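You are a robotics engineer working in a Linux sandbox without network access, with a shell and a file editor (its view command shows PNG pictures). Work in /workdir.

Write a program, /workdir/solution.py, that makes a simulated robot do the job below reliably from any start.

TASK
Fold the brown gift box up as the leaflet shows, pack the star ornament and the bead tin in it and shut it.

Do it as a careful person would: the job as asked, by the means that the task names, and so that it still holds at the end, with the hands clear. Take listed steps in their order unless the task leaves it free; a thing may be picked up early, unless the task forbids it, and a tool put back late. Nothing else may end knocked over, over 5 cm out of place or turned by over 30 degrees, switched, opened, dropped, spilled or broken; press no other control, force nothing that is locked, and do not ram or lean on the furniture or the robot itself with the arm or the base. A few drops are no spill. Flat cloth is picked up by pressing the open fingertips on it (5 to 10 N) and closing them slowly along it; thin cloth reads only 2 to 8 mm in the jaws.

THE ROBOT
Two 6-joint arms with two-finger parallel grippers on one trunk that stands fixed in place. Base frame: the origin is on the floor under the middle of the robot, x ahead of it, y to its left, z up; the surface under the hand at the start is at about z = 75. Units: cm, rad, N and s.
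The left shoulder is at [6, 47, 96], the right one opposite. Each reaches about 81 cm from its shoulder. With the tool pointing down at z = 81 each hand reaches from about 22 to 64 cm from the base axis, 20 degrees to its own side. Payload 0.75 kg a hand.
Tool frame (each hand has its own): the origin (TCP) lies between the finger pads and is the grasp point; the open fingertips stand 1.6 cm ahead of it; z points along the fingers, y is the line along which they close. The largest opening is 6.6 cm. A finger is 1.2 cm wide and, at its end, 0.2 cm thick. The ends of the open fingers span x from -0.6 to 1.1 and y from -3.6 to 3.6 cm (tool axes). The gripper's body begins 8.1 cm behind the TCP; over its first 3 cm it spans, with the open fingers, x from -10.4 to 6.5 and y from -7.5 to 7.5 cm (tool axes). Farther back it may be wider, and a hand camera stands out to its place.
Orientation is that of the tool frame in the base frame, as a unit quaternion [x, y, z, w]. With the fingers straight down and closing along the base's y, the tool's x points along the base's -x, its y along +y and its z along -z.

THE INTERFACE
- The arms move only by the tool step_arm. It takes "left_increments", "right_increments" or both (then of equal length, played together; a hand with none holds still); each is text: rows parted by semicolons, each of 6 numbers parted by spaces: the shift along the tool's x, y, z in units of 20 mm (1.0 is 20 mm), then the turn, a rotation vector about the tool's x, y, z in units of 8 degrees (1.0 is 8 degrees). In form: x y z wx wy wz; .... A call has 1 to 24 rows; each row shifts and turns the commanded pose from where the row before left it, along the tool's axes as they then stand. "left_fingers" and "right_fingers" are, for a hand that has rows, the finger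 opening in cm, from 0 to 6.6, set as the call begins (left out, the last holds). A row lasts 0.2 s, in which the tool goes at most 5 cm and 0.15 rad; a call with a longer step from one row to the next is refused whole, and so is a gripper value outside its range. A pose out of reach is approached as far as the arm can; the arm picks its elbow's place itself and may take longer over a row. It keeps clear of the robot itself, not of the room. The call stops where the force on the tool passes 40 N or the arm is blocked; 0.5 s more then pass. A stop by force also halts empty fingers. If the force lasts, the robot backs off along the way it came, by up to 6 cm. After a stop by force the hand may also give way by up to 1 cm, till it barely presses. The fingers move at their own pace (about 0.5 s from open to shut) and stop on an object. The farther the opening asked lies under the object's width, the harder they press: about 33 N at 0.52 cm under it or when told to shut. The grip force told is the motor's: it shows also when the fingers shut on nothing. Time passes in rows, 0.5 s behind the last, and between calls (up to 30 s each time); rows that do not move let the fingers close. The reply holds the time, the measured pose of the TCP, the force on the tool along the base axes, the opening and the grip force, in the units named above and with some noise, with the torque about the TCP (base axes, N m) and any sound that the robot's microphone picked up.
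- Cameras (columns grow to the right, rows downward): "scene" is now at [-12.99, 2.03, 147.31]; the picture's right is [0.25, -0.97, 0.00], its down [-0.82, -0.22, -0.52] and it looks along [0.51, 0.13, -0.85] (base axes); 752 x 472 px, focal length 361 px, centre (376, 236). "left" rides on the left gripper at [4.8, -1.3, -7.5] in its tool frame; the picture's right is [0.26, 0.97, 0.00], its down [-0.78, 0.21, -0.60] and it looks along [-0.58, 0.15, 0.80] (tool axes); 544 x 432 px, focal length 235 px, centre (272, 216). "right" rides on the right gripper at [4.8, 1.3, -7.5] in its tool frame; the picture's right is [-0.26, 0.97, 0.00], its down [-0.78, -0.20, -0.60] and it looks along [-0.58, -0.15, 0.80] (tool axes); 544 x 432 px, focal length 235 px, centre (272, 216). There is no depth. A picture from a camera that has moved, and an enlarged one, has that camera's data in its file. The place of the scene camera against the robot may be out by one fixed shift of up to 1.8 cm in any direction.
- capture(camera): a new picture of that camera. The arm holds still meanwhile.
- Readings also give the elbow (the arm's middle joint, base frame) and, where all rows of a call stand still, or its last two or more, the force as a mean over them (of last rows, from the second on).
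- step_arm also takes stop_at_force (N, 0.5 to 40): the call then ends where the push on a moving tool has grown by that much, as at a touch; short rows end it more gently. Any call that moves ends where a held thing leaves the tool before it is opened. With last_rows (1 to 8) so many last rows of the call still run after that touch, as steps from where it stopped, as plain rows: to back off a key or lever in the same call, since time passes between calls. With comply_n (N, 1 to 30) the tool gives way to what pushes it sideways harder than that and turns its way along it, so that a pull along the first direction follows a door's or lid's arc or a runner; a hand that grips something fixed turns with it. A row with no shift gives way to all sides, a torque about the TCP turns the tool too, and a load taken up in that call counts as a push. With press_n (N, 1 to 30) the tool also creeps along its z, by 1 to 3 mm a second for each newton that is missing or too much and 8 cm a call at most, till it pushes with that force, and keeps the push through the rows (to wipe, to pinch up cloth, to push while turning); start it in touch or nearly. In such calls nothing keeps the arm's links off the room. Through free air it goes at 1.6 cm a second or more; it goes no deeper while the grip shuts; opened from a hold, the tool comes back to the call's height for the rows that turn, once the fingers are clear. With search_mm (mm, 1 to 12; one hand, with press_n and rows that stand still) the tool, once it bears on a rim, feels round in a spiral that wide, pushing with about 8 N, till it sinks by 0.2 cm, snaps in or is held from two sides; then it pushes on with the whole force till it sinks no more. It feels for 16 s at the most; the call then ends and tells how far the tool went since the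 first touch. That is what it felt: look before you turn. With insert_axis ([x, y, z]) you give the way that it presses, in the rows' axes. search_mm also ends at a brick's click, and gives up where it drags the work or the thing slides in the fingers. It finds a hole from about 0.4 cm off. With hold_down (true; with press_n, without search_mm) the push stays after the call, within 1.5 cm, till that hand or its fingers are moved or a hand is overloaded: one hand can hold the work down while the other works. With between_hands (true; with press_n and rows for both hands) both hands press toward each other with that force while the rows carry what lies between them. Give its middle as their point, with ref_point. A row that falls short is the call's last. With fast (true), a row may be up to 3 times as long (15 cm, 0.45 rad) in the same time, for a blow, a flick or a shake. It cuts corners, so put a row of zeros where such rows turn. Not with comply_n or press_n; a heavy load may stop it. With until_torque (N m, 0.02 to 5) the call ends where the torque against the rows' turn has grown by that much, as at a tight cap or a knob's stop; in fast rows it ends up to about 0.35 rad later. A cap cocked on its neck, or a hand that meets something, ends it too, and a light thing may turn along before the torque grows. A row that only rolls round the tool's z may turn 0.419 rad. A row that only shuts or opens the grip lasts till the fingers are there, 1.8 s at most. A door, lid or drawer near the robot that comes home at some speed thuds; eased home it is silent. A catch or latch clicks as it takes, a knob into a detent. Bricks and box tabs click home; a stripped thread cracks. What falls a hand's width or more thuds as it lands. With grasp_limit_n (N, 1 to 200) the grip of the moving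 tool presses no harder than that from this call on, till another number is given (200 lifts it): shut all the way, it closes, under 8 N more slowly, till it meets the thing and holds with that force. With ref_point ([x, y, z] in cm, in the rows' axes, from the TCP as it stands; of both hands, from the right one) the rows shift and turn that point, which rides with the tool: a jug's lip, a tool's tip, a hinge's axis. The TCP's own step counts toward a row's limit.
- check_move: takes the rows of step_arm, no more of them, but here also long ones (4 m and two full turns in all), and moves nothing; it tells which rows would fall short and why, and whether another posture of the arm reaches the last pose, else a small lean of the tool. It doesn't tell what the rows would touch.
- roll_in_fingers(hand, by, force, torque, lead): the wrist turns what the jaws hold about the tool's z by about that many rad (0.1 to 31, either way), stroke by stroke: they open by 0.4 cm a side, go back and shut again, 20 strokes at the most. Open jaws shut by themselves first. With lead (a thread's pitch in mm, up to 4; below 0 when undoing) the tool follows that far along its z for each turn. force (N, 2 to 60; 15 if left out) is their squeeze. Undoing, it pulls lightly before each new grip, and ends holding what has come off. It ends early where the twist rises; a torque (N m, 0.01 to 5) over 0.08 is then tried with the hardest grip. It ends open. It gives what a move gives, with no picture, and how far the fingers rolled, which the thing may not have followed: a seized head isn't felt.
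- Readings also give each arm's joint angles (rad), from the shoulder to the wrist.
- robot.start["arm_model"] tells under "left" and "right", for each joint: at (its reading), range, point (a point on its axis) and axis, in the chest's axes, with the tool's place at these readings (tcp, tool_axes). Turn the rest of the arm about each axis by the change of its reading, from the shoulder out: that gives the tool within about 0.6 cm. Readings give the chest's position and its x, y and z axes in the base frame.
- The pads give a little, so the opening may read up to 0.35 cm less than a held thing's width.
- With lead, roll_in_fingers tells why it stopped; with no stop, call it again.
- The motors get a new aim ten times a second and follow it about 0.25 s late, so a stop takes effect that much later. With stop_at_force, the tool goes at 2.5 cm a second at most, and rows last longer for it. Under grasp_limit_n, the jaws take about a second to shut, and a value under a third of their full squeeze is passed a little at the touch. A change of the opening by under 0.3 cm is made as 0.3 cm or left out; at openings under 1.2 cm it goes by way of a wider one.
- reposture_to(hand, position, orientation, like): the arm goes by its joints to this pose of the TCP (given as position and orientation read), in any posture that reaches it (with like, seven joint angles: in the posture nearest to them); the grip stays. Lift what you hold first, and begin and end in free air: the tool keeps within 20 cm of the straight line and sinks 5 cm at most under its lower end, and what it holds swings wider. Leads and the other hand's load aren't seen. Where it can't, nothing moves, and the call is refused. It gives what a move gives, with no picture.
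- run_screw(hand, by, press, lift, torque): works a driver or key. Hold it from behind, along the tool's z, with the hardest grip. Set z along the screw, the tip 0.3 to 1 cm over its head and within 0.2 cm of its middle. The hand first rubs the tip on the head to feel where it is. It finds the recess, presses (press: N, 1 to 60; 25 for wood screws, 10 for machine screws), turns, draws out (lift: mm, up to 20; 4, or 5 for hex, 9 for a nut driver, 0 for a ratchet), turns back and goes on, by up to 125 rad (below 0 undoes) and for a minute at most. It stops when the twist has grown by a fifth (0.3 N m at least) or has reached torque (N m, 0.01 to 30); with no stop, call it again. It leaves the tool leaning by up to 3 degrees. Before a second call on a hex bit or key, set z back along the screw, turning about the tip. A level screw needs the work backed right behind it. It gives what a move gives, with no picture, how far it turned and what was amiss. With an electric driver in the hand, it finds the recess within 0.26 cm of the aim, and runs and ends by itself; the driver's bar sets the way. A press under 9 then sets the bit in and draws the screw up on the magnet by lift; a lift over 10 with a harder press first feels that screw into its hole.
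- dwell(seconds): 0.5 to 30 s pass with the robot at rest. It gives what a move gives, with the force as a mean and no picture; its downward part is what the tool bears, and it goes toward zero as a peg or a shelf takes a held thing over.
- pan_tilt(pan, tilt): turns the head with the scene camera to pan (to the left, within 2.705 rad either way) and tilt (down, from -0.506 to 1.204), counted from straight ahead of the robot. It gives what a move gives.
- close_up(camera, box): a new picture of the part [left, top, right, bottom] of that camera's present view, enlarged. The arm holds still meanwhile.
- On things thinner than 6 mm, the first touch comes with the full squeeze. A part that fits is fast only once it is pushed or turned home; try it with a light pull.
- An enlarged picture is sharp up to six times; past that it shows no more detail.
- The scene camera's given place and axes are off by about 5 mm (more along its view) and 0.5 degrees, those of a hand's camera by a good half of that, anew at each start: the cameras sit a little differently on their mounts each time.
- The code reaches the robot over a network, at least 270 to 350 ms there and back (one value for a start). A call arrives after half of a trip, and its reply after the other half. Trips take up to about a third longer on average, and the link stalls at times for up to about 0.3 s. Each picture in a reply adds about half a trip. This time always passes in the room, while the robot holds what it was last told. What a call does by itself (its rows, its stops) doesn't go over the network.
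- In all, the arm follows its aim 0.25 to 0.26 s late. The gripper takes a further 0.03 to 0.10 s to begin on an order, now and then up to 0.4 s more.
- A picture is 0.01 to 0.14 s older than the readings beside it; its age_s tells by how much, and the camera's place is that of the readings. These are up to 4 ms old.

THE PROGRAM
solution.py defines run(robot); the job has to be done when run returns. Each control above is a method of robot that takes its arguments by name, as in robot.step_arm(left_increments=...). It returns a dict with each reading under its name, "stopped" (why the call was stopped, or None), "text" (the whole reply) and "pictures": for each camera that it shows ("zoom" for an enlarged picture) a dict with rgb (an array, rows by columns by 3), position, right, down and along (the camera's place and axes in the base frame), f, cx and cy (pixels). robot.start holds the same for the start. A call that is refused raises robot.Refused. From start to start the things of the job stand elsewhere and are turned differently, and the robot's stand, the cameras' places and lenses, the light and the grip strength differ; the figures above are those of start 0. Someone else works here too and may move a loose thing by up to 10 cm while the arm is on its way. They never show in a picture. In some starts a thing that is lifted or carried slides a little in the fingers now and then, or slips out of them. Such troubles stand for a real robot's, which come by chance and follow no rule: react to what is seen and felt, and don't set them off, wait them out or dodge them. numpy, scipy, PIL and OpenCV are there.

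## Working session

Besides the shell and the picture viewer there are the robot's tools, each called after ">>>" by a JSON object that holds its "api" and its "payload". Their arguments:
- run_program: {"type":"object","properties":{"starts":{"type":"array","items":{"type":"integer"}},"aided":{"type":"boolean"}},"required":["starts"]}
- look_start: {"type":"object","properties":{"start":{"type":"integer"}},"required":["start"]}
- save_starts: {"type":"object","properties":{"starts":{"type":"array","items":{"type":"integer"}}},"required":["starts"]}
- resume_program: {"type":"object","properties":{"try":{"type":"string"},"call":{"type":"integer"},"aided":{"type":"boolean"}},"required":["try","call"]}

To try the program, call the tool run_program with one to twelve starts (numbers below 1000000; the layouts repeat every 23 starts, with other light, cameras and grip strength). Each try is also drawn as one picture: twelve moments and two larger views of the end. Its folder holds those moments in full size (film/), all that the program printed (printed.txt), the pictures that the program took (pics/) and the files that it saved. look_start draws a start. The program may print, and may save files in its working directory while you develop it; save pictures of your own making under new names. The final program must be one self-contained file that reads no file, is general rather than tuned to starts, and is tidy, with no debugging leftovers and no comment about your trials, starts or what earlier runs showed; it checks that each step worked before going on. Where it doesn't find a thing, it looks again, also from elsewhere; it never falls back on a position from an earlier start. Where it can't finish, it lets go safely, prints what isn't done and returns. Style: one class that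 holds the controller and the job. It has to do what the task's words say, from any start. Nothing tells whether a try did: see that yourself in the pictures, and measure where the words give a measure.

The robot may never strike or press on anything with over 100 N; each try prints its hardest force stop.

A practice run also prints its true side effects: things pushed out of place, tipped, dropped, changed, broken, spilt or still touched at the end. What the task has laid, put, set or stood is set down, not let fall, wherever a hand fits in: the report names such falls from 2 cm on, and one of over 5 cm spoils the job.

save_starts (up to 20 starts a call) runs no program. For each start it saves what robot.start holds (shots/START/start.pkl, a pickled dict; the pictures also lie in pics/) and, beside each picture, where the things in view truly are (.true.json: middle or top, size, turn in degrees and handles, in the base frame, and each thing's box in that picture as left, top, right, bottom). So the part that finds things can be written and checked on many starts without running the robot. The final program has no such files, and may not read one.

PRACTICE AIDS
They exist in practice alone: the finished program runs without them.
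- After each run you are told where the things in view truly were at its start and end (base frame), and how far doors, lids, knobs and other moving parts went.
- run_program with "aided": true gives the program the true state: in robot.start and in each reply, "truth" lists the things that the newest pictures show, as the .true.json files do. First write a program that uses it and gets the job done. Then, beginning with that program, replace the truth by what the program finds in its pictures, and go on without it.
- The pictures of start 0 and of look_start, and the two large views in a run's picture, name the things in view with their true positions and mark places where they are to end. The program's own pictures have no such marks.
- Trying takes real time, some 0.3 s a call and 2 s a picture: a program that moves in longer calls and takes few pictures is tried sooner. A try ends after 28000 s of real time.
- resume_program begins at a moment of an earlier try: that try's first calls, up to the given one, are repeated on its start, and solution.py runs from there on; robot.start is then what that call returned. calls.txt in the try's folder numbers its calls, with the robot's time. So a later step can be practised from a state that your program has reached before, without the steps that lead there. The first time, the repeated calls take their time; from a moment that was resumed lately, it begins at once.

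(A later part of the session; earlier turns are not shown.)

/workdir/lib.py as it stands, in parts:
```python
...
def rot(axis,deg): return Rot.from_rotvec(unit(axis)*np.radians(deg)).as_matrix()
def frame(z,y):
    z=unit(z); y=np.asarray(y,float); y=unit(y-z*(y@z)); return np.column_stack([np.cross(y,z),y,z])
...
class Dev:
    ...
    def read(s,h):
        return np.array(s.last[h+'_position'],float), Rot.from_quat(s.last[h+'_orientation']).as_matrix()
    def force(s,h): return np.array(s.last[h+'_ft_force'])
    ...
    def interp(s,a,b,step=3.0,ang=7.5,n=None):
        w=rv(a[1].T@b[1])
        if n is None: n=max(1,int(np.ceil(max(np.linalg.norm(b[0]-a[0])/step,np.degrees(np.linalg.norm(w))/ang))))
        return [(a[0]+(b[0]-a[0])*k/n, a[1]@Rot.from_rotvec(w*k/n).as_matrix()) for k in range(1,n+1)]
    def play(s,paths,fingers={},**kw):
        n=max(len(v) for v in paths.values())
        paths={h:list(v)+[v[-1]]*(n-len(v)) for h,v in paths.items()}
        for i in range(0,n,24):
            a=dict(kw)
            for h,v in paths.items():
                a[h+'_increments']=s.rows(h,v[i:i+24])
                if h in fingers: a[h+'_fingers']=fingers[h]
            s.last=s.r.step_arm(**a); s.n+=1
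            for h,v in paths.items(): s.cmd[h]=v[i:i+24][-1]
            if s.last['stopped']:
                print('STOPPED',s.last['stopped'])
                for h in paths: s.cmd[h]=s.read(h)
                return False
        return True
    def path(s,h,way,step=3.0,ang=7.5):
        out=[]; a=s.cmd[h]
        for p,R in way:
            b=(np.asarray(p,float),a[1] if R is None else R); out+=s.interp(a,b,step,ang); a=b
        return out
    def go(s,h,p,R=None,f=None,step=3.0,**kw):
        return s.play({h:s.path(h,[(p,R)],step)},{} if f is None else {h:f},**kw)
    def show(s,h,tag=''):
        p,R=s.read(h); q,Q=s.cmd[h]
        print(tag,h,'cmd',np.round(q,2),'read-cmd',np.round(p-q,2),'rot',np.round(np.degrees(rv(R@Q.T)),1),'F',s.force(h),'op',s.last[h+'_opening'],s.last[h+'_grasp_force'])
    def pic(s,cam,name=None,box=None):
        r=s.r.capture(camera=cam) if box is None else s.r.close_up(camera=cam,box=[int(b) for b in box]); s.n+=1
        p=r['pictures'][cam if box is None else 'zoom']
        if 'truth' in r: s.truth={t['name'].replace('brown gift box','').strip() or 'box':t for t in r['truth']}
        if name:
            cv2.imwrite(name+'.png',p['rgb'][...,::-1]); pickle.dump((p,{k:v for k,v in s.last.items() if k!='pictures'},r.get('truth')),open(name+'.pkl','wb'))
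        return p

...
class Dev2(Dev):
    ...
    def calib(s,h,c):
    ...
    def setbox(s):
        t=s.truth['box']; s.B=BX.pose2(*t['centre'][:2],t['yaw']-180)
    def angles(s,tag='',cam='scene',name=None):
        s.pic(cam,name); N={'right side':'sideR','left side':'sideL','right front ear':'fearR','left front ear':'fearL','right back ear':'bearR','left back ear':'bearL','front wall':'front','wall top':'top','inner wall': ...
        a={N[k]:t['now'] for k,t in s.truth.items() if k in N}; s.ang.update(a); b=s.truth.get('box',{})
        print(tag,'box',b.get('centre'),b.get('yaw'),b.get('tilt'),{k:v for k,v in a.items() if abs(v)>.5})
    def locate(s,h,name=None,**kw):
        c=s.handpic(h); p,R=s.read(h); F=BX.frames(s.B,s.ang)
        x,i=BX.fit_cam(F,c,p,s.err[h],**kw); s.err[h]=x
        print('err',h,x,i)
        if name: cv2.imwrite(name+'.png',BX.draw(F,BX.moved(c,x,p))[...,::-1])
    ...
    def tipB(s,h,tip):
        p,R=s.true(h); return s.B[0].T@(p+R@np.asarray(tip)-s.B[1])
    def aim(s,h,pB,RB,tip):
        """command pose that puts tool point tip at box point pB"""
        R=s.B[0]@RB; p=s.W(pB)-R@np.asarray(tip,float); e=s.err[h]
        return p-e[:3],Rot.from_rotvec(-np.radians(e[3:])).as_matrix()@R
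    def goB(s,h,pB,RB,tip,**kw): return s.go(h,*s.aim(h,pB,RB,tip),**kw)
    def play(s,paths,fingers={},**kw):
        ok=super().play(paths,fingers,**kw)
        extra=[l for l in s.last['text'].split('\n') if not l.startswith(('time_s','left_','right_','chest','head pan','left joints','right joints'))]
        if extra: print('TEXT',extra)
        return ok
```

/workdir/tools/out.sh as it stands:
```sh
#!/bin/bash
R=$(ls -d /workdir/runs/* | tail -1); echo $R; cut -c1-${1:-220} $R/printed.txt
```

>>> {"api": "run_program", "payload": {"starts": [0], "aided": true}}

```text
start 0: the program ran to its end; ended at 34 s after 25 calls; force stops 0; side effects: gift box is still touched; picture: runs/010_start0/film.png
truly, at the start (base frame, cm): brown gift box middle [42.7, -3.7, 75.1], turned 168.0 degrees; star ornament middle [35.1, 19.8, 76.4], turned -58.0 degrees; brown gift box inside top [42.7, -3.9, 75.3], turned 168.0 degrees; bead tin middle [43.7, 23.2, 76.4], turned -68.0 degrees; brown gift box right back ear middle [30.6, -12.1, 75.1], turned to 0.0 degrees (shut 90.0, open 0.0); ornament board middle [39.5, 21.5, 75.3], turned -68.0 degrees; brown gift box right side middle [32.7, -1.6, 75.1], turned to -0.0 degrees (shut 90.0, open 0.0); brown gift box right front ear middle [35.0, 8.9, 75.1], turned to -0.0 degrees (shut 90.0, open 0.0); brown gift box back wall middle [40.5, -14.2, 75.1], turned to -0.0 degrees (shut 90.0, open 0.0); brown gift box inner wall middle [46.1, 12.4, 75.1], turned to 0.0 degrees (shut 90.0, open 0.0); brown gift box right lid wing middle [29.4, -22.6, 75.1], turned to 0.0 degrees (shut 90.0, open 0.0); brown gift box wall top middle [45.5, 9.6, 75.1], turned to -0.0 degrees (shut 90.0, open 0.0); brown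 gift box front wall middle [44.9, 6.8, 75.1], turned to -0.0 degrees (shut 90.0, open 0.0); folded yellow t-shirt middle [40.0, 41.5, 78.1], turned -89.0 degrees; brown gift box lid middle [38.4, -24.2, 75.1], turned to 0.0 degrees (shut 90.0, open 0.0); folded red t-shirt middle [41.0, 41.9, 76.0], turned -91.0 degrees
truly, at the end (base frame, cm): brown gift box middle [42.9, -2.6, 75.1], turned 169.0 degrees; star ornament middle [35.1, 19.8, 76.4], turned -58.0 degrees; brown gift box inside top [42.9, -2.8, 75.3], turned 169.0 degrees; bead tin middle [43.7, 23.2, 76.4], turned -68.0 degrees; brown gift box right side middle [32.9, -0.7, 75.3], turned to 4.1 degrees (shut 90.0, open 0.0); brown gift box right back ear middle [30.8, -11.1, 75.3], turned to 0.1 degrees (shut 90.0, open 0.0); brown gift box right front ear middle [35.0, 9.9, 75.3], turned to 0.2 degrees (shut 90.0, open 0.0); brown gift box back wall middle [40.8, -13.2, 75.2], turned to 0.1 degrees (shut 90.0, open 0.0); brown gift box front wall middle [45.0, 7.9, 75.2], turned to 0.5 degrees (shut 90.0, open 0.0); brown gift box wall top middle [45.5, 10.7, 75.2], turned to -0.0 degrees (shut 90.0, open 0.0); brown gift box inner wall middle [46.1, 13.5, 75.2], turned to 0.0 degrees (shut 90.0, open 0.0); brown gift box right lid wing middle [29.8, -21.7, 75.2], turned to 0.0 degrees (shut 90.0, open 0.0); brown gift box left side middle [52.9, -4.6, 75.2], turned to 0.1 degrees (shut 90.0, open 0.0); brown gift box lid middle [38.8, -23.2, 75.2], turned to -0.1 degrees (shut 90.0, open 0.0); brown gift box left back ear middle [50.8, -15.1, 75.2], turned to 0.1 degrees (shut 90.0, open 0.0); brown gift box left front ear middle [55.0, 5.9, 75.2], turned to 0.3 degrees (shut 90.0, open 0.0)
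truly, parts that move: brown gift box right back ear turns from 90 (shut) to 0 (open) degrees: 0 at the start, 0 to 0.1 on the way, 0.1 at the end; brown gift box right side turns from 90 (shut) to 0 (open) degrees: -0 at the start, -0 to 15.8 on the way, 4.1 at the end; brown gift box right front ear turns from 90 (shut) to 0 (open) degrees: -0 at the start, -0 to 0.2 on the way, 0.2 at the end; brown gift box back wall turns from 90 (shut) to 0 (open) degrees: -0 at the start, -0 to 0.1 on the way, 0.1 at the end; brown gift box inner wall turns from 90 (shut) to 0 (open) degrees: 0 at the start, 0 to 0 on the way, 0 at the end; brown gift box right lid wing turns from 90 (shut) to 0 (open) degrees: 0 at the start, 0 to 0 on the way, 0 at the end; brown gift box wall top turns from 90 (shut) to 0 (open) degrees: -0 at the start, -0 to -0 on the way, -0 at the end; brown gift box front wall turns from 90 (shut) to 0 (open) degrees: -0 at the start, -0 to 0.5 on the way, 0.5 at the end
03, 'med': 0.22, 'sd': array([0.02, 0.09, 0.09, 0.21, 0.19, 0.15])}
near in [-6.76 -0.66  1.02] out [-13.34  -0.66   0.78] F [-0.7  0.   0.9] 6.59 0.2 dq [  3. -12.  -7.   1.   6.  -1.] tau [ 0.25 -0.35 -0.05  0.14  0.12  0.06]
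press in [-6.68 -0.64  0.24] out [-13.23  -0.67  -0.  ] F [-3.  -4.9 12.6] 6.55 0.2 dq [  3. -23.  -4.   0.  17.   0.] tau [-0.01 -5.13 -0.92 -0.08  1.36  0.03]
err right [-0.14  0.32 -0.23 -0.91 -2.19  0.79] {'n': 198, 'tot': 274, 'inl': 198, 'med': 0.24, 'sd': array([0.02, 0.09, 0.08, 0.2 , 0.17, 0.14])}
press in [-6.8  -0.77  0.27] out [-13.34  -0.78   0.  ] F [-3.  -4.9 12.6] 6.55 0.2 dq [  3. -23.  -4.   0.  17.   0.] tau [-0.01 -5.13 -0.92 -0.08  1.36  0.03]
shut in [-7.03 -0.68  0.29] out [-12.92  -0.71   0.02] F [-3.6 -4.3 14.4] 5.89 6.2 dq [  3. -23.  -4.  -4.  12.  -1.] tau [ 0.42 -6.1  -1.45  0.    1.32  0.02]
-2 in [-7.04 -0.62  0.32] out [-12.93  -0.66   0.45] F [-4.9 -6.3 13.5] 5.89 6.7 dq [  7. -26.  -1.  -9.  14.   6.] tau [ 0.36 -5.49 -0.7  -0.15  1.55  0.11]
 box [42.7, -3.5, 75.1] 168.0 0 {'sideR': 4.6}
-6 in [-7.03 -0.5   0.38] out [-12.86  -0.54   0.92] F [-6.  -7.3 13.6] 5.85 6.1 dq [  7. -28.   2.  -7.   7.   6.] tau [ 0.56 -5.24 -0.21 -0.1   1.94  0.14]
 box [42.7, -3.5, 75.1] 168.0 0 {'sideR': 9.1}
-12 in [-7.01 -0.39  0.47] out [-12.7   -0.44   1.6 ] F [-4.6 -5.6 13. ] 5.81 4.9 dq [  8. -25.  -8.  -8.  10.  10.] tau [ 0.47 -5.47 -0.92 -0.09  1.53  0.07]
 box [42.8, -3.4, 75.1] 168.0 0 {'sideR': 15.8}
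-20 in [-7.18 -0.34  0.63] out [-11.44  -0.36   2.14] F [ 0.1 -1.9 12.6] 4.52 0.1 dq [ -2. -18. -16.   4.   7.   3.] tau [-0.61 -6.48 -2.77 -0.03  0.46  0.06]
 box [42.5, -3.4, 75.1] 168.0 0 {'sideR': 3.9}
-30 in [-8.57 -0.76  0.82] out [-9.65 -0.77  1.44] F [-2.2 -3.1  4.3] 1.25 0.2 dq [ -4.  -5. -12.  -1.   6.   2.] tau [ 0.08 -1.55  0.05  0.17  0.94 -0.01]
 box [41.3, -3.4, 75.1] 169.0 0 {'sideR': 3.9}
-40 in [-9.1  -0.91  1.12] out [-9.1  -0.91  1.12] F [-4.9 -5.2  2.4] 0.0 25.8 dq [  2.   1. -11.  -5.   3.  -0.] tau [ 0.74  0.05  1.17 -0.1   1.51 -0.07]
 box [41.2, -3.4, 75.1] 169.0 0 {'sideR': 3.9}
open in [-7.6  -0.02  0.91] out [-12.4   -0.23   5.09] F [-8.1 -6.1 17. ] 6.36 0.1 dq [ 16. -10. -39.  28.  40.   9.] tau [ 1.78 -6.77 -1.1   1.53  3.21  0.15]
 box [42.5, -2.8, 75.1] 169.0 0 {'sideR': 4.1}
back in [-7.46  0.05  0.3 ] out [-13.93  -0.04   0.32] F [-3.7 -0.3 14.7] 6.47 0.0 dq [ 17. -20. -16.  11.  14.  -1.] tau [ 1.41 -7.11 -2.87  0.3   0.55  0.16]
 box [42.9, -2.6, 75.1] 169.0 0 {'sideR': 4.1}
```

```bash
cd /workdir
cat > solution.py <<'E'
import sys; sys.path.insert(0,'/workdir')
from lib import *
def run(robot):
    d=Dev2(robot); h='right'; K=d.kin[h]
    for k in ('left','right'): d.calib(k,robot.start['pictures'][k])
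    d.angles(); d.setbox()
    d.go('left',[30,40,108])
    def RR(a): return rot([0,1,0],-a)@frame([0,0,-1],[-1,0,0])
    inn=[.38,-3.33,1.6]; out=[.38,3.33,1.6]
    def rep(tag):
        print(tag,'in',d.tipB(h,[.38,-d.last[h+'_opening']/2,1.6]),'out',d.tipB(h,[.38,d.last[h+'_opening']/2,1.6]),'F',d.force(h),d.last[h+'_opening'],d.last[h+'_grasp_force'])
    d.goB(h,[-6.5,-1,2],RR(2),inn); d.locate(h); rep('above')
    d.goB(h,[-6.5,-1,-1.5],RR(2),inn,step=.5); rep('press')
    d.play({h:[d.cmd[h]]*6},{h:0},grasp_limit_n=10); rep('shut')
    for a in (-10,-18):
        d.goB(h,[-6.5,-1,-1.5],RR(a),inn); rep(a); d.angles(cam=h)
    for amax in (25,45):
        d.play({h:[d.cmd[h]]*3},{h:6.6}); rep('open'); d.angles(cam=h)
        d.goB(h,[-6.5,-1,1],RR(2),inn); rep('back'); d.angles(cam=h); d.setbox()
        d.goB(h,[-6.9,-1,-1.5],RR(2),inn,step=.5); rep('press')
        d.play({h:[d.cmd[h]]*6},{h:0},grasp_limit_n=10); rep('shut'); d.angles(cam=h)
        for a in np.linspace(0,-amax,4)[1:]:
            d.goB(h,[-6.9,-1,-1.5],RR(a),inn); rep(a); d.angles(cam=h,name=f'a{amax}_{-int(a)}')
    d.play({h:[d.cmd[h]]*3},{h:6.6}); rep('open'); d.angles(cam=h)
    d.goB(h,[-7.5,-1,2],RR(2),inn); rep('back'); d.angles(cam=h)
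E
```

```text
(no output)
```

>>> {"api": "run_program", "payload": {"starts": [0], "aided": true}}

```text
start 0: the program ran to its end; ended at 68 s after 40 calls; force stops 0; side effects: none; picture: runs/011_start0/film.png
truly, at the start (base frame, cm): brown gift box middle [42.7, -3.7, 75.1], turned 168.0 degrees; star ornament middle [35.1, 19.8, 76.4], turned -58.0 degrees; brown gift box inside top [42.7, -3.9, 75.3], turned 168.0 degrees; bead tin middle [43.7, 23.2, 76.4], turned -68.0 degrees; brown gift box right back ear middle [30.6, -12.1, 75.1], turned to 0.0 degrees (shut 90.0, open 0.0); ornament board middle [39.5, 21.5, 75.3], turned -68.0 degrees; brown gift box right side middle [32.7, -1.6, 75.1], turned to -0.0 degrees (shut 90.0, open 0.0); brown gift box right front ear middle [35.0, 8.9, 75.1], turned to -0.0 degrees (shut 90.0, open 0.0); brown gift box back wall middle [40.5, -14.2, 75.1], turned to -0.0 degrees (shut 90.0, open 0.0); brown gift box inner wall middle [46.1, 12.4, 75.1], turned to 0.0 degrees (shut 90.0, open 0.0); brown gift box right lid wing middle [29.4, -22.6, 75.1], turned to 0.0 degrees (shut 90.0, open 0.0); brown gift box wall top middle [45.5, 9.6, 75.1], turned to -0.0 degrees (shut 90.0, open 0.0); brown gift box front wall middle [44.9, 6.8, 75.1], turned to -0.0 degrees (shut 90.0, open 0.0); folded yellow t-shirt middle [40.0, 41.5, 78.1], turned -89.0 degrees; brown gift box lid middle [38.4, -24.2, 75.1], turned to 0.0 degrees (shut 90.0, open 0.0); folded red t-shirt middle [41.0, 41.9, 76.0], turned -91.0 degrees
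truly, at the end (base frame, cm): brown gift box middle [43.8, -4.5, 75.1], turned 168.0 degrees; star ornament middle [35.1, 19.8, 76.4], turned -58.0 degrees; brown gift box inside top [43.8, -4.6, 75.3], turned 168.0 degrees; bead tin middle [43.7, 23.2, 76.4], turned -68.0 degrees; brown gift box right side middle [34.1, -2.5, 76.4], turned to 28.4 degrees (shut 90.0, open 0.0); brown gift box right back ear middle [32.0, -12.9, 76.4], turned to 0.0 degrees (shut 90.0, open 0.0); brown gift box right front ear middle [36.3, 8.0, 76.4], turned to -0.0 degrees (shut 90.0, open 0.0); brown gift box back wall middle [41.7, -15.0, 75.1], turned to 0.0 degrees (shut 90.0, open 0.0); brown gift box front wall middle [46.0, 6.0, 75.2], turned to 0.1 degrees (shut 90.0, open 0.0); brown gift box wall top middle [46.6, 8.9, 75.2], turned to -0.0 degrees (shut 90.0, open 0.0); brown gift box inner wall middle [47.1, 11.7, 75.2], turned to -0.0 degrees (shut 90.0, open 0.0); brown gift box right lid wing middle [30.6, -23.5, 75.2], turned to 0.0 degrees (shut 90.0, open 0.0); brown gift box left side middle [53.8, -6.5, 75.2], turned to 0.1 degrees (shut 90.0, open 0.0); brown gift box lid middle [39.6, -25.0, 75.1], turned to -0.0 degrees (shut 90.0, open 0.0); brown gift box left back ear middle [51.7, -17.0, 75.2], turned to 0.1 degrees (shut 90.0, open 0.0); brown gift box left front ear middle [56.0, 4.0, 75.2], turned to 0.2 degrees (shut 90.0, open 0.0)
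truly, parts that move: brown gift box right back ear turns from 90 (shut) to 0 (open) degrees: 0 at the start, 0 to 0.1 on the way, 0 at the end; brown gift box right side turns from 90 (shut) to 0 (open) degrees: -0 at the start, -0 to 58.9 on the way, 28.4 at the end; brown gift box right front ear turns from 90 (shut) to 0 (open) degrees: -0 at the start, -0 to -0 on the way, -0 at the end; brown gift box back wall turns from 90 (shut) to 0 (open) degrees: -0 at the start, -0 to 0.2 on the way, 0 at the end; brown gift box inner wall turns from 90 (shut) to 0 (open) degrees: 0 at the start, 0 to 0 on the way, -0 at the end; brown gift box right lid wing turns from 90 (shut) to 0 (open) degrees: 0 at the start, 0 to 0 on the way, 0 at the end; brown gift box wall top turns from 90 (shut) to 0 (open) degrees: -0 at the start, -0 to -0 on the way, -0 at the end; brown gift box front wall turns from 90 (shut) to 0 (open) degrees: -0 at the start, -0 to 0.3 on the way, 0.1 at the end
-13.35  -0.82   1.89] F [-2.9 -5.3  1.6] 6.59 0.0
press in [-6.64 -0.3   0.26] out [-13.22  -0.37  -0.02] F [-5.1 -7.7 16.4] 6.59 0.2
shut in [-6.91 -0.2   0.24] out [-12.87  -0.26  -0.01] F [-4.6 -7.8 16.5] 5.97 9.1
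-10 in [-6.96 -0.03  0.44] out [-12.81  -0.12   1.38] F [-2.6 -2.3 13.7] 5.93 8.9
 box [42.5, -3.6, 75.1] 168.0 0 {'sideR': 13.7}
-18 in [-7.17  0.06  0.57] out [-12.53  -0.05   2.25] F [-4.1 -1.1 12.6] 5.62 7.4
 box [42.5, -3.6, 75.1] 168.0 0 {'sideR': 22.6}
open in [-7.1   0.13  0.55] out [-13.26  -0.     2.52] F [-1.5  1.  17.3] 6.47 0.0
 box [42.8, -3.5, 75.1] 168.0 0 {'sideR': 5.8}
back in [-6.51 -1.02  0.28] out [-13.1   -1.05   0.13] F [ 3.5  5.5 -2.1] 6.59 0.1
 box [43.0, -4.2, 75.2] 168.0 0 {'sideR': 5.8}
press in [-6.7  -0.38  0.25] out [-13.28  -0.4   -0.01] F [-3.2 -5.  18.7] 6.59 0.1
shut in [-7.08 -0.29  0.25] out [-12.85  -0.32  -0.  ] F [-4.8 -5.9 15.9] 5.77 8.1
 box [42.9, -3.8, 75.1] 168.0 0 {'sideR': 5.7}
-8.333333333333334 in [-7.12 -0.15  0.38] out [-12.79  -0.21   1.14] F [-3.7 -6.1 17.1] 5.73 9.1
 box [42.9, -3.8, 75.1] 168.0 0 {'sideR': 17.3}
-16.666666666666668 in [-7.07 -0.05  0.52] out [-12.52  -0.13   2.04] F [-3.  -4.  14.8] 5.66 9.0
 box [42.9, -3.8, 75.1] 168.0 0 {'sideR': 26.8}
-25.0 in [-7.59  0.03  0.7 ] out [-12.21  -0.06   2.8 ] F [-3.9 -3.8 13.8] 5.07 5.4
 box [42.9, -3.8, 75.1] 168.0 0 {'sideR': 33.8}
open in [-7.43  0.2   0.7 ] out [-13.36   0.05   3.48] F [0. 0. 4.] 6.55 0.0
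 box [43.2, -3.7, 75.1] 168.0 0 {'sideR': 13.3}
back in [-6.55 -0.93  0.28] out [-13.14  -0.96   0.13] F [ 3.4  4.6 -0.6] 6.59 0.1
 box [43.6, -4.2, 75.1] 168.0 0 {'sideR': 13.3}
press in [-6.85 -0.55  0.23] out [-13.4   -0.58  -0.02] F [-6.8 -9.3 19.5] 6.55 0.1
shut in [-7.06 -0.33  0.24] out [-12.55  -0.34  -0.01] F [-3.7 -5.6 16.9] 5.5 9.3
 box [43.5, -3.9, 75.1] 168.0 0 {'sideR': 13.3}
-15.0 in [-7.44 -0.09  0.51] out [-12.31  -0.18   1.77] F [-3.7 -5.7 14.6] 5.03 6.1
 box [43.5, -3.9, 75.1] 168.0 0 {'sideR': 31.7}
-30.0 in [-7.75 -0.04  0.78] out [-11.74  -0.13   3.07] F [-2.8 -4.2 13.1] 4.6 9.6
 box [43.5, -3.9, 75.1] 168.0 0 {'sideR': 46.3}
-45.0 in [-7.58 -0.05  0.93] out [-10.99  -0.19   4.01] F [-3.1 -2.1 13.1] 4.6 9.2
 box [43.5, -3.9, 75.1] 168.0 0 {'sideR': 58.9}
open in [-7.16  0.14  0.95] out [-11.92  -0.08   5.38] F [-2.9 -2.6  5.9] 6.51 0.1
 box [43.9, -3.8, 75.1] 168.0 0 {'sideR': 28.4}
back in [-7.81 -0.9   1.2 ] out [-14.38  -0.94   0.74] F [ 2.7  4.7 -1.5] 6.59 0.1
 box [43.8, -4.5, 75.1] 168.0 0 {'sideR': 28.4}
```

```bash
cd /workdir
cat > solution.py <<'E'
import sys; sys.path.insert(0,'/workdir')
from lib import *
def run(robot):
    d=Dev2(robot); h='right'; K=d.kin[h]
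    for k in ('left','right'): d.calib(k,robot.start['pictures'][k])
    d.angles(); d.setbox()
    d.go('left',[30,40,108])
    def RR(a): return rot([0,1,0],-a)@frame([0,0,-1],[-1,0,0])
    inn=[.38,-3.33,1.6]; out=[.38,3.33,1.6]; mid=[.38,0,1.6]
    d.goB(h,[-6.5,-1,2],RR(2),inn); d.locate(h)
    d.goB(h,[-6.5,-1,-1.5],RR(2),inn,step=.5)
    d.play({h:[d.cmd[h]]*6},{h:0},grasp_limit_n=11)
    d.goB(h,[-6.5,-1,-1.5],RR(-40),inn); d.angles(cam=h)
    d.play({h:[d.cmd[h]]*3},{h:6.6}); d.angles(cam=h)
    d.goB(h,[-6.5,-1,7],RR(-20),inn); d.angles(cam=h); d.setbox()
    d.goB(h,[-15,-3,7],RR(30),mid,f=0)
    RL=frame([-.3,-1,-1],[1,0,0])
    d.goB('left',[1,5,3],RL,mid,f=0); d.locate('left')
    d.goB('left',[1,5,-2],RL,mid,step=1); d.show('left')
    d.goB(h,[-14,-3,.3],RR(30),mid)
    cur=d.ang['sideR']
    def P(th,r=4.0):
        t=np.radians(th); return [-7.65-r*np.cos(t)-.4*np.sin(t),-3,.15+r*np.sin(t)-.4*np.cos(t)]
    def A(th): return RR(np.interp(th,[40,120],[30,0]))
    for tgt in (70,90,110,130,150,170,185):
        d.angles('start',cam=h); d.setbox(); cur=d.ang['sideR']
        ths=np.arange(cur-10,tgt+.1,7)
        d.play({h:d.path(h,[d.aim(h,P(t),A(t),mid) for t in list(ths)+[tgt]])}); d.angles(tgt,cam=h,name=f'a{tgt}'); d.show(h)
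        back=np.arange(tgt,tgt*.5-15,-7)
        d.play({h:d.path(h,[d.aim(h,P(t),A(t),mid) for t in back])}); d.angles('rel',cam=h)
    robot.dwell(seconds=20); d.angles('later',cam=h)
E
```

```text
(no output)
```

>>> {"api": "run_program", "payload": {"starts": [0], "aided": true}}

```text
start 0: the program ran to its end; ended at 121 s after 56 calls; force stops 0; side effects: gift box is still touched; picture: runs/012_start0/film.png
truly, at the start (base frame, cm): brown gift box middle [42.7, -3.7, 75.1], turned 168.0 degrees; star ornament middle [35.1, 19.8, 76.4], turned -58.0 degrees; brown gift box inside top [42.7, -3.9, 75.3], turned 168.0 degrees; bead tin middle [43.7, 23.2, 76.4], turned -68.0 degrees; brown gift box right back ear middle [30.6, -12.1, 75.1], turned to 0.0 degrees (shut 90.0, open 0.0); ornament board middle [39.5, 21.5, 75.3], turned -68.0 degrees; brown gift box right side middle [32.7, -1.6, 75.1], turned to -0.0 degrees (shut 90.0, open 0.0); brown gift box right front ear middle [35.0, 8.9, 75.1], turned to -0.0 degrees (shut 90.0, open 0.0); brown gift box back wall middle [40.5, -14.2, 75.1], turned to -0.0 degrees (shut 90.0, open 0.0); brown gift box inner wall middle [46.1, 12.4, 75.1], turned to 0.0 degrees (shut 90.0, open 0.0); brown gift box right lid wing middle [29.4, -22.6, 75.1], turned to 0.0 degrees (shut 90.0, open 0.0); brown gift box wall top middle [45.5, 9.6, 75.1], turned to -0.0 degrees (shut 90.0, open 0.0); brown gift box front wall middle [44.9, 6.8, 75.1], turned to -0.0 degrees (shut 90.0, open 0.0); folded yellow t-shirt middle [40.0, 41.5, 78.1], turned -89.0 degrees; brown gift box lid middle [38.4, -24.2, 75.1], turned to 0.0 degrees (shut 90.0, open 0.0); folded red t-shirt middle [41.0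, 41.9, 76.0], turned -91.0 degrees
truly, at the end (base frame, cm): brown gift box middle [42.6, -3.6, 75.1], turned 169.0 degrees; star ornament middle [35.1, 19.8, 76.4], turned -58.0 degrees; brown gift box inside top [42.6, -3.8, 75.3], turned 169.0 degrees; bead tin middle [43.7, 23.2, 76.4], turned -68.0 degrees; brown gift box front wall middle [44.7, 6.9, 75.2], turned to 0.2 degrees (shut 90.0, open 0.0); brown gift box right side middle [32.7, -1.6, 75.9], turned to 18.0 degrees (shut 90.0, open 0.0); brown gift box wall top middle [45.3, 9.7, 75.2], turned to -0.0 degrees (shut 90.0, open 0.0); brown gift box left side middle [52.6, -5.6, 75.2], turned to 0.1 degrees (shut 90.0, open 0.0); brown gift box left front ear middle [54.7, 4.9, 75.2], turned to 0.0 degrees (shut 90.0, open 0.0); brown gift box right back ear middle [30.6, -12.1, 75.9], turned to 0.0 degrees (shut 90.0, open 0.0); brown gift box inner wall middle [45.8, 12.5, 75.2], turned to -0.0 degrees (shut 90.0, open 0.0); brown gift box right front ear middle [34.8, 8.9, 75.9], turned to -0.0 degrees (shut 90.0, open 0.0); brown gift box back wall middle [40.5, -14.1, 75.2], turned to 0.0 degrees (shut 90.0, open 0.0); brown gift box left back ear middle [50.5, -16.1, 75.2], turned to 0.1 degrees (shut 90.0, open 0.0); brown gift box right lid wing middle [29.4, -22.6, 75.2], turned to 0.2 degrees (shut 90.0, open 0.0); ornament board middle [39.5, 21.5, 75.3], turned -68.0 degrees
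truly, parts that move: brown gift box right back ear turns from 90 (shut) to 0 (open) degrees: 0 at the start, 0 to 0.1 on the way, 0 at the end; brown gift box right side turns from 90 (shut) to 0 (open) degrees: -0 at the start, -0 to 18.1 on the way, 18 at the end; brown gift box right front ear turns from 90 (shut) to 0 (open) degrees: -0 at the start, -0 to -0 on the way, -0 at the end; brown gift box back wall turns from 90 (shut) to 0 (open) degrees: -0 at the start, -0 to 0.1 on the way, 0 at the end; brown gift box inner wall turns from 90 (shut) to 0 (open) degrees: 0 at the start, 0 to 0 on the way, -0 at the end; brown gift box right lid wing turns from 90 (shut) to 0 (open) degrees: 0 at the start, 0 to 0.2 on the way, 0.2 at the end; brown gift box wall top turns from 90 (shut) to 0 (open) degrees: -0 at the start, -0 to -0 on the way, -0 at the end; brown gift box front wall turns from 90 (shut) to 0 (open) degrees: -0 at the start, -0 to 0.3 on the way, 0.2 at the end
y([0.02, 0.1 , 0.11, 0.23, 0.22, 0.15])}
 box [42.5, -3.6, 75.1] 168.0 0 {'sideR': 18.1}
 box [42.5, -3.4, 75.1] 169.0 0 {'sideR': 18.1}
 box [42.6, -3.6, 75.2] 169.0 0 {'sideR': 18.1}
err left [-0.28 -0.02 -0.44  2.16  0.38 -0.83] {'n': 136, 'tot': 387, 'inl': 129, 'med': 0.11, 'sd': array([0.04, 0.03, 0.02, 0.15, 0.1 , 0.18])}
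 left cmd [45.3   1.89 74.82] read-cmd [ 0.38 -1.19  2.64] rot [-2.4 -0.4  0.4] F [-2.4  0.7 15.5] op 0.0 25.7
TEXT ["right hand out of reach, approached as far as the arm can: row 2 (row 2: the arm would meet the robot's body; short by 0.7 cm and 0.0 rad)"]
start box [42.6, -3.6, 75.1] 169.0 0 {'sideR': 18.1}
70 box [42.6, -3.6, 75.1] 169.0 0 {'sideR': 18.1}
 right cmd [32.32 -4.74 80.49] read-cmd [-0.68 -0.24  1.97] rot [-1.   0.5  0. ] F [-0.1  0.1 -2.3] op 0.0 0.1
rel box [42.6, -3.6, 75.1] 169.0 0 {'sideR': 18.0}
start box [42.6, -3.6, 75.1] 169.0 0 {'sideR': 18.0}
90 box [42.6, -3.6, 75.1] 169.0 0 {'sideR': 18.0}
 right cmd [33.84 -5.03 80.92] read-cmd [-0.7  -0.06  2.64] rot [-0.4 -0.  -0.1] F [-0.6 -2.9 -1.3] op 0.0 0.0
rel box [42.6, -3.6, 75.1] 169.0 0 {'sideR': 18.0}
start box [42.6, -3.6, 75.1] 169.0 0 {'sideR': 18.0}
110 box [42.6, -3.6, 75.1] 169.0 0 {'sideR': 18.0}
 right cmd [35.41 -5.34 80.85] read-cmd [-0.62  0.06  3.07] rot [ 0.3 -0.1  0.2] F [-2.9 -3.5  0.8] op 0.0 0.1
rel box [42.6, -3.6, 75.1] 169.0 0 {'sideR': 18.0}
start box [42.6, -3.6, 75.1] 169.0 0 {'sideR': 18.0}
130 box [42.6, -3.6, 75.1] 169.0 0 {'sideR': 18.0}
 right cmd [36.76 -5.6  80.27] read-cmd [-0.72  0.25  3.07] rot [-0.   0.   0.3] F [-3.4 -3.9 -0.3] op 0.0 0.1
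rel box [42.6, -3.6, 75.1] 169.0 0 {'sideR': 18.0}
start box [42.6, -3.6, 75.1] 169.0 0 {'sideR': 18.0}
150 box [42.6, -3.6, 75.1] 169.0 0 {'sideR': 18.0}
 right cmd [37.74 -5.79 79.3 ] read-cmd [-0.63  0.22  3.08] rot [-0.1  0.1  0.3] F [-3.1 -3.5 -0.1] op 0.0 0.2
rel box [42.6, -3.6, 75.1] 169.0 0 {'sideR': 18.0}
start box [42.6, -3.6, 75.1] 169.0 0 {'sideR': 18.0}
170 box [42.6, -3.6, 75.1] 169.0 0 {'sideR': 18.0}
 right cmd [38.33 -5.91 78.04] read-cmd [-0.55  0.24  3.15] rot [0.  0.3 0.4] F [-4.4 -4.3 -0.1] op 0.0 0.1
rel box [42.6, -3.6, 75.1] 169.0 0 {'sideR': 18.0}
start box [42.6, -3.6, 75.1] 169.0 0 {'sideR': 18.0}
185 box [42.6, -3.6, 75.1] 169.0 0 {'sideR': 18.0}
 right cmd [38.48 -5.94 77.  ] read-cmd [-0.54  0.4   3.14] rot [-0.  -0.2  0.4] F [-2.2 -2.1  1.8] op 0.0 0.2
rel box [42.6, -3.6, 75.1] 169.0 0 {'sideR': 18.0}
later box [42.6, -3.6, 75.1] 169.0 0 {'sideR': 18.0}
```

```bash
cd /workdir; tools/out.sh | head -12
```

```text
/workdir/runs/012_start0
mount left [ 5.06 -1.   -7.68] 0.6710438571509485
mount right [ 4.93  1.59 -7.79] 0.29556684329352834
 box [42.7, -3.7, 75.1] 168.0 0 {}
err right [ 0.06  0.46 -0.2  -0.95 -2.1   0.97] {'n': 196, 'tot': 281, 'inl': 196, 'med': 0.22, 'sd': array([0.02, 0.1 , 0.11, 0.23, 0.22, 0.15])}
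 box [42.5, -3.6, 75.1] 168.0 0 {'sideR': 18.1}
 box [42.5, -3.4, 75.1] 169.0 0 {'sideR': 18.1}
 box [42.6, -3.6, 75.2] 169.0 0 {'sideR': 18.1}
err left [-0.28 -0.02 -0.44  2.16  0.38 -0.83] {'n': 136, 'tot': 387, 'inl': 129, 'med': 0.11, 'sd': array([0.04, 0.03, 0.02, 0.15, 0.1 , 0.18])}
 left cmd [45.3   1.89 74.82] read-cmd [ 0.38 -1.19  2.64] rot [-2.4 -0.4  0.4] F [-2.4  0.7 15.5] op 0.0 25.7
TEXT ["right hand out of reach, approached as far as the arm can: row 2 (row 2: the arm would meet the robot's body; short by 0.7 cm and 0.0 rad)"]
start box [42.6, -3.6, 75.1] 169.0 0 {'sideR': 18.1}
```

```bash
cd /workdir; python3 - <<'E'
s=open('lib.py').read()
s=s.replace("            if s.last['stopped']:\n                print('STOPPED',s.last['stopped'])","            if s.last['stopped'] or 'out of reach' in s.last['text']:\n                print('STOPPED',s.last['stopped'])")
open('lib.py','w').write(s)
s=open('solution.py').read()
s=s.replace("RR(-40)","RR(-32)").replace("RR(30),mid,f=0","RR(18),mid,f=0").replace("[-14,-3,.3],RR(30)","[-13.5,-3,.3],RR(18)").replace("[-15,-3,7]","[-14,-3,7]")
s=s.replace("""        t=np.radians(th); return [-7.65-r*np.cos(t)-.4*np.sin(t),-3,.15+r*np.sin(t)-.4*np.cos(t)]""","""        t=np.radians(th)
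        a=np.array([-7.65-5.1*np.cos(t)+.8,-3,.15+5.1*np.sin(t)-.3]); b=np.array([-7.65-r*np.cos(t)-.2*np.sin(t),-3,.15+r*np.sin(t)-.2*np.cos(t)])
        w=np.clip((th-70)/40,0,1); return a*(1-w)+b*w""").replace("[40,120],[30,0]","[60,120],[18,0]")
s=s.replace("ths=np.arange(cur-10,tgt+.1,7)","ths=np.arange(max(cur-12,10),tgt+.1,7)").replace("tgt*.5-15","tgt*.6-25")
open('solution.py','w').write(s)
E
```

```text
(no output)
```

>>> {"api": "run_program", "payload": {"starts": [0], "aided": true}}

```text
start 0: the program ran to its end; ended at 122 s after 56 calls; force stops 0; side effects: gift box is still touched; picture: runs/013_start0/film.png
truly, at the start (base frame, cm): brown gift box middle [42.7, -3.7, 75.1], turned 168.0 degrees; star ornament middle [35.1, 19.8, 76.4], turned -58.0 degrees; brown gift box inside top [42.7, -3.9, 75.3], turned 168.0 degrees; bead tin middle [43.7, 23.2, 76.4], turned -68.0 degrees; brown gift box right back ear middle [30.6, -12.1, 75.1], turned to 0.0 degrees (shut 90.0, open 0.0); ornament board middle [39.5, 21.5, 75.3], turned -68.0 degrees; brown gift box right side middle [32.7, -1.6, 75.1], turned to -0.0 degrees (shut 90.0, open 0.0); brown gift box right front ear middle [35.0, 8.9, 75.1], turned to -0.0 degrees (shut 90.0, open 0.0); brown gift box back wall middle [40.5, -14.2, 75.1], turned to -0.0 degrees (shut 90.0, open 0.0); brown gift box inner wall middle [46.1, 12.4, 75.1], turned to 0.0 degrees (shut 90.0, open 0.0); brown gift box right lid wing middle [29.4, -22.6, 75.1], turned to 0.0 degrees (shut 90.0, open 0.0); brown gift box wall top middle [45.5, 9.6, 75.1], turned to -0.0 degrees (shut 90.0, open 0.0); brown gift box front wall middle [44.9, 6.8, 75.1], turned to -0.0 degrees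 (shut 90.0, open 0.0); folded yellow t-shirt middle [40.0, 41.5, 78.1], turned -89.0 degrees; brown gift box lid middle [38.4, -24.2, 75.1], turned to 0.0 degrees (shut 90.0, open 0.0); folded red t-shirt middle [41.0, 41.9, 76.0], turned -91.0 degrees
truly, at the end (base frame, cm): brown gift box middle [43.9, -4.1, 75.1], turned 172.0 degrees; star ornament middle [35.1, 19.8, 76.4], turned -58.0 degrees; brown gift box inside top [43.8, -4.2, 75.3], turned 172.0 degrees; bead tin middle [43.7, 23.2, 76.4], turned -68.0 degrees; brown gift box front wall middle [45.4, 6.5, 75.2], turned to 0.2 degrees (shut 90.0, open 0.0); brown gift box right side middle [33.8, -2.6, 75.7], turned to 11.8 degrees (shut 90.0, open 0.0); brown gift box wall top middle [45.8, 9.4, 75.2], turned to -0.0 degrees (shut 90.0, open 0.0); brown gift box right back ear middle [32.3, -13.2, 75.7], turned to 0.0 degrees (shut 90.0, open 0.0); brown gift box left side middle [54.0, -5.6, 75.2], turned to 0.2 degrees (shut 90.0, open 0.0); brown gift box left front ear middle [55.5, 5.1, 75.2], turned to 0.2 degrees (shut 90.0, open 0.0); brown gift box inner wall middle [46.2, 12.2, 75.2], turned to -0.0 degrees (shut 90.0, open 0.0); brown gift box back wall middle [42.3, -14.7, 75.1], turned to 0.0 degrees (shut 90.0, open 0.0); brown gift box right front ear middle [35.4, 8.0, 75.7], turned to -0.0 degrees (shut 90.0, open 0.0); brown gift box left back ear middle [52.4, -16.1, 75.2], turned to 0.3 degrees (shut 90.0, open 0.0); brown gift box right lid wing middle [31.7, -23.8, 75.2], turned to 0.0 degrees (shut 90.0, open 0.0); brown gift box lid middle [40.8, -24.8, 75.2], turned to -0.0 degrees (shut 90.0, open 0.0)
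truly, parts that move: brown gift box right back ear turns from 90 (shut) to 0 (open) degrees: 0 at the start, 0 to 0.1 on the way, 0 at the end; brown gift box right side turns from 90 (shut) to 0 (open) degrees: -0 at the start, -0 to 42.6 on the way, 11.8 at the end; brown gift box right front ear turns from 90 (shut) to 0 (open) degrees: -0 at the start, -0 to -0 on the way, -0 at the end; brown gift box back wall turns from 90 (shut) to 0 (open) degrees: -0 at the start, -0 to 0.2 on the way, 0 at the end; brown gift box inner wall turns from 90 (shut) to 0 (open) degrees: 0 at the start, 0 to 0 on the way, -0 at the end; brown gift box right lid wing turns from 90 (shut) to 0 (open) degrees: 0 at the start, 0 to 0 on the way, 0 at the end; brown gift box wall top turns from 90 (shut) to 0 (open) degrees: -0 at the start, -0 to -0 on the way, -0 at the end; brown gift box front wall turns from 90 (shut) to 0 (open) degrees: -0 at the start, -0 to 0.3 on the way, 0.2 at the end
52834
 box [42.7, -3.7, 75.1] 168.0 0 {}
err right [ 0.06  0.45 -0.2  -0.95 -2.11  0.96] {'n': 196, 'tot': 281, 'inl': 196, 'med': 0.22, 'sd': array([0.02, 0.1 , 0.11, 0.23, 0.22, 0.15])}
 box [42.6, -3.6, 75.1] 168.0 0 {'sideR': 13.8}
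 box [42.8, -3.5, 75.1] 168.0 0 {'sideR': 13.8}
 box [42.8, -3.7, 75.1] 169.0 0 {'sideR': 13.8}
err left [-0.34 -0.06 -0.44  2.05  0.36 -0.62] {'n': 122, 'tot': 390, 'inl': 113, 'med': 0.14, 'sd': array([0.04, 0.04, 0.02, 0.17, 0.11, 0.19])}
 left cmd [45.56  1.83 74.82] read-cmd [ 0.4  -1.21  2.64] rot [-2.5 -0.5  0.2] F [-2.4  0.5 15.8] op 0.0 25.9
start box [42.9, -3.8, 75.1] 169.0 0 {'sideR': 13.8}
70 box [43.8, -4.1, 75.1] 172.0 0 {'sideR': 15.2}
 right cmd [33.5  -5.1  81.38] read-cmd [-1.83  0.12 -1.34] rot [-1.5  1.3  1.2] F [-5.1 -0.3 -3. ] op 0.0 25.7
rel box [43.8, -4.1, 75.1] 172.0 0 {'sideR': 15.2}
start box [43.8, -4.1, 75.1] 172.0 0 {'sideR': 15.2}
90 box [43.9, -4.1, 75.1] 172.0 0 {'sideR': 11.7}
 right cmd [35.85 -6.09 81.33] read-cmd [-0.33  0.03  0.21] rot [ 0.2 -0.   0.2] F [-2.8 -3.9  0.3] op 0.0 25.8
rel box [43.9, -4.1, 75.1] 172.0 0 {'sideR': 11.7}
start box [43.9, -4.1, 75.1] 172.0 0 {'sideR': 11.7}
110 box [43.9, -4.1, 75.1] 172.0 0 {'sideR': 11.7}
 right cmd [36.99 -6.23 80.77] read-cmd [-0.4   0.01  0.19] rot [ 0.2 -0.1  0.1] F [-2.6 -3.3  1.3] op 0.0 26.0
rel box [43.9, -4.1, 75.1] 172.0 0 {'sideR': 11.7}
start box [43.9, -4.1, 75.1] 172.0 0 {'sideR': 11.7}
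130 box [43.9, -4.1, 75.1] 172.0 0 {'sideR': 11.7}
 right cmd [38.3  -6.42 80.14] read-cmd [-0.36  0.2   0.22] rot [0.1 0.  0.2] F [-2.4 -3.4  0. ] op 0.0 25.8
rel box [43.9, -4.1, 75.1] 172.0 0 {'sideR': 11.7}
start box [43.9, -4.1, 75.1] 172.0 0 {'sideR': 11.7}
150 box [43.9, -4.1, 75.1] 172.0 0 {'sideR': 11.7}
 right cmd [39.24 -6.55 79.12] read-cmd [-0.34 -0.01  0.26] rot [-0.1  0.2 -0.1] F [-3.1 -3.9  1.8] op 0.0 25.9
rel box [43.9, -4.1, 75.1] 172.0 0 {'sideR': 11.7}
start box [43.9, -4.1, 75.1] 172.0 0 {'sideR': 11.7}
170 box [43.9, -4.1, 75.1] 172.0 0 {'sideR': 11.7}
 right cmd [39.77 -6.62 77.84] read-cmd [-0.3   0.03  0.32] rot [0.1 0.  0.4] F [-2.6 -4.   0.6] op 0.0 25.2
rel box [43.9, -4.1, 75.1] 172.0 0 {'sideR': 11.8}
start box [43.9, -4.1, 75.1] 172.0 0 {'sideR': 11.8}
185 box [43.9, -4.1, 75.1] 172.0 0 {'sideR': 11.8}
 right cmd [39.87 -6.64 76.8 ] read-cmd [-0.32  0.12  0.29] rot [0.  0.3 0.3] F [-3.5 -3.4  1.5] op 0.0 25.8
rel box [43.9, -4.1, 75.1] 172.0 0 {'sideR': 11.8}
later box [43.9, -4.1, 75.1] 172.0 0 {'sideR': 11.8}
```

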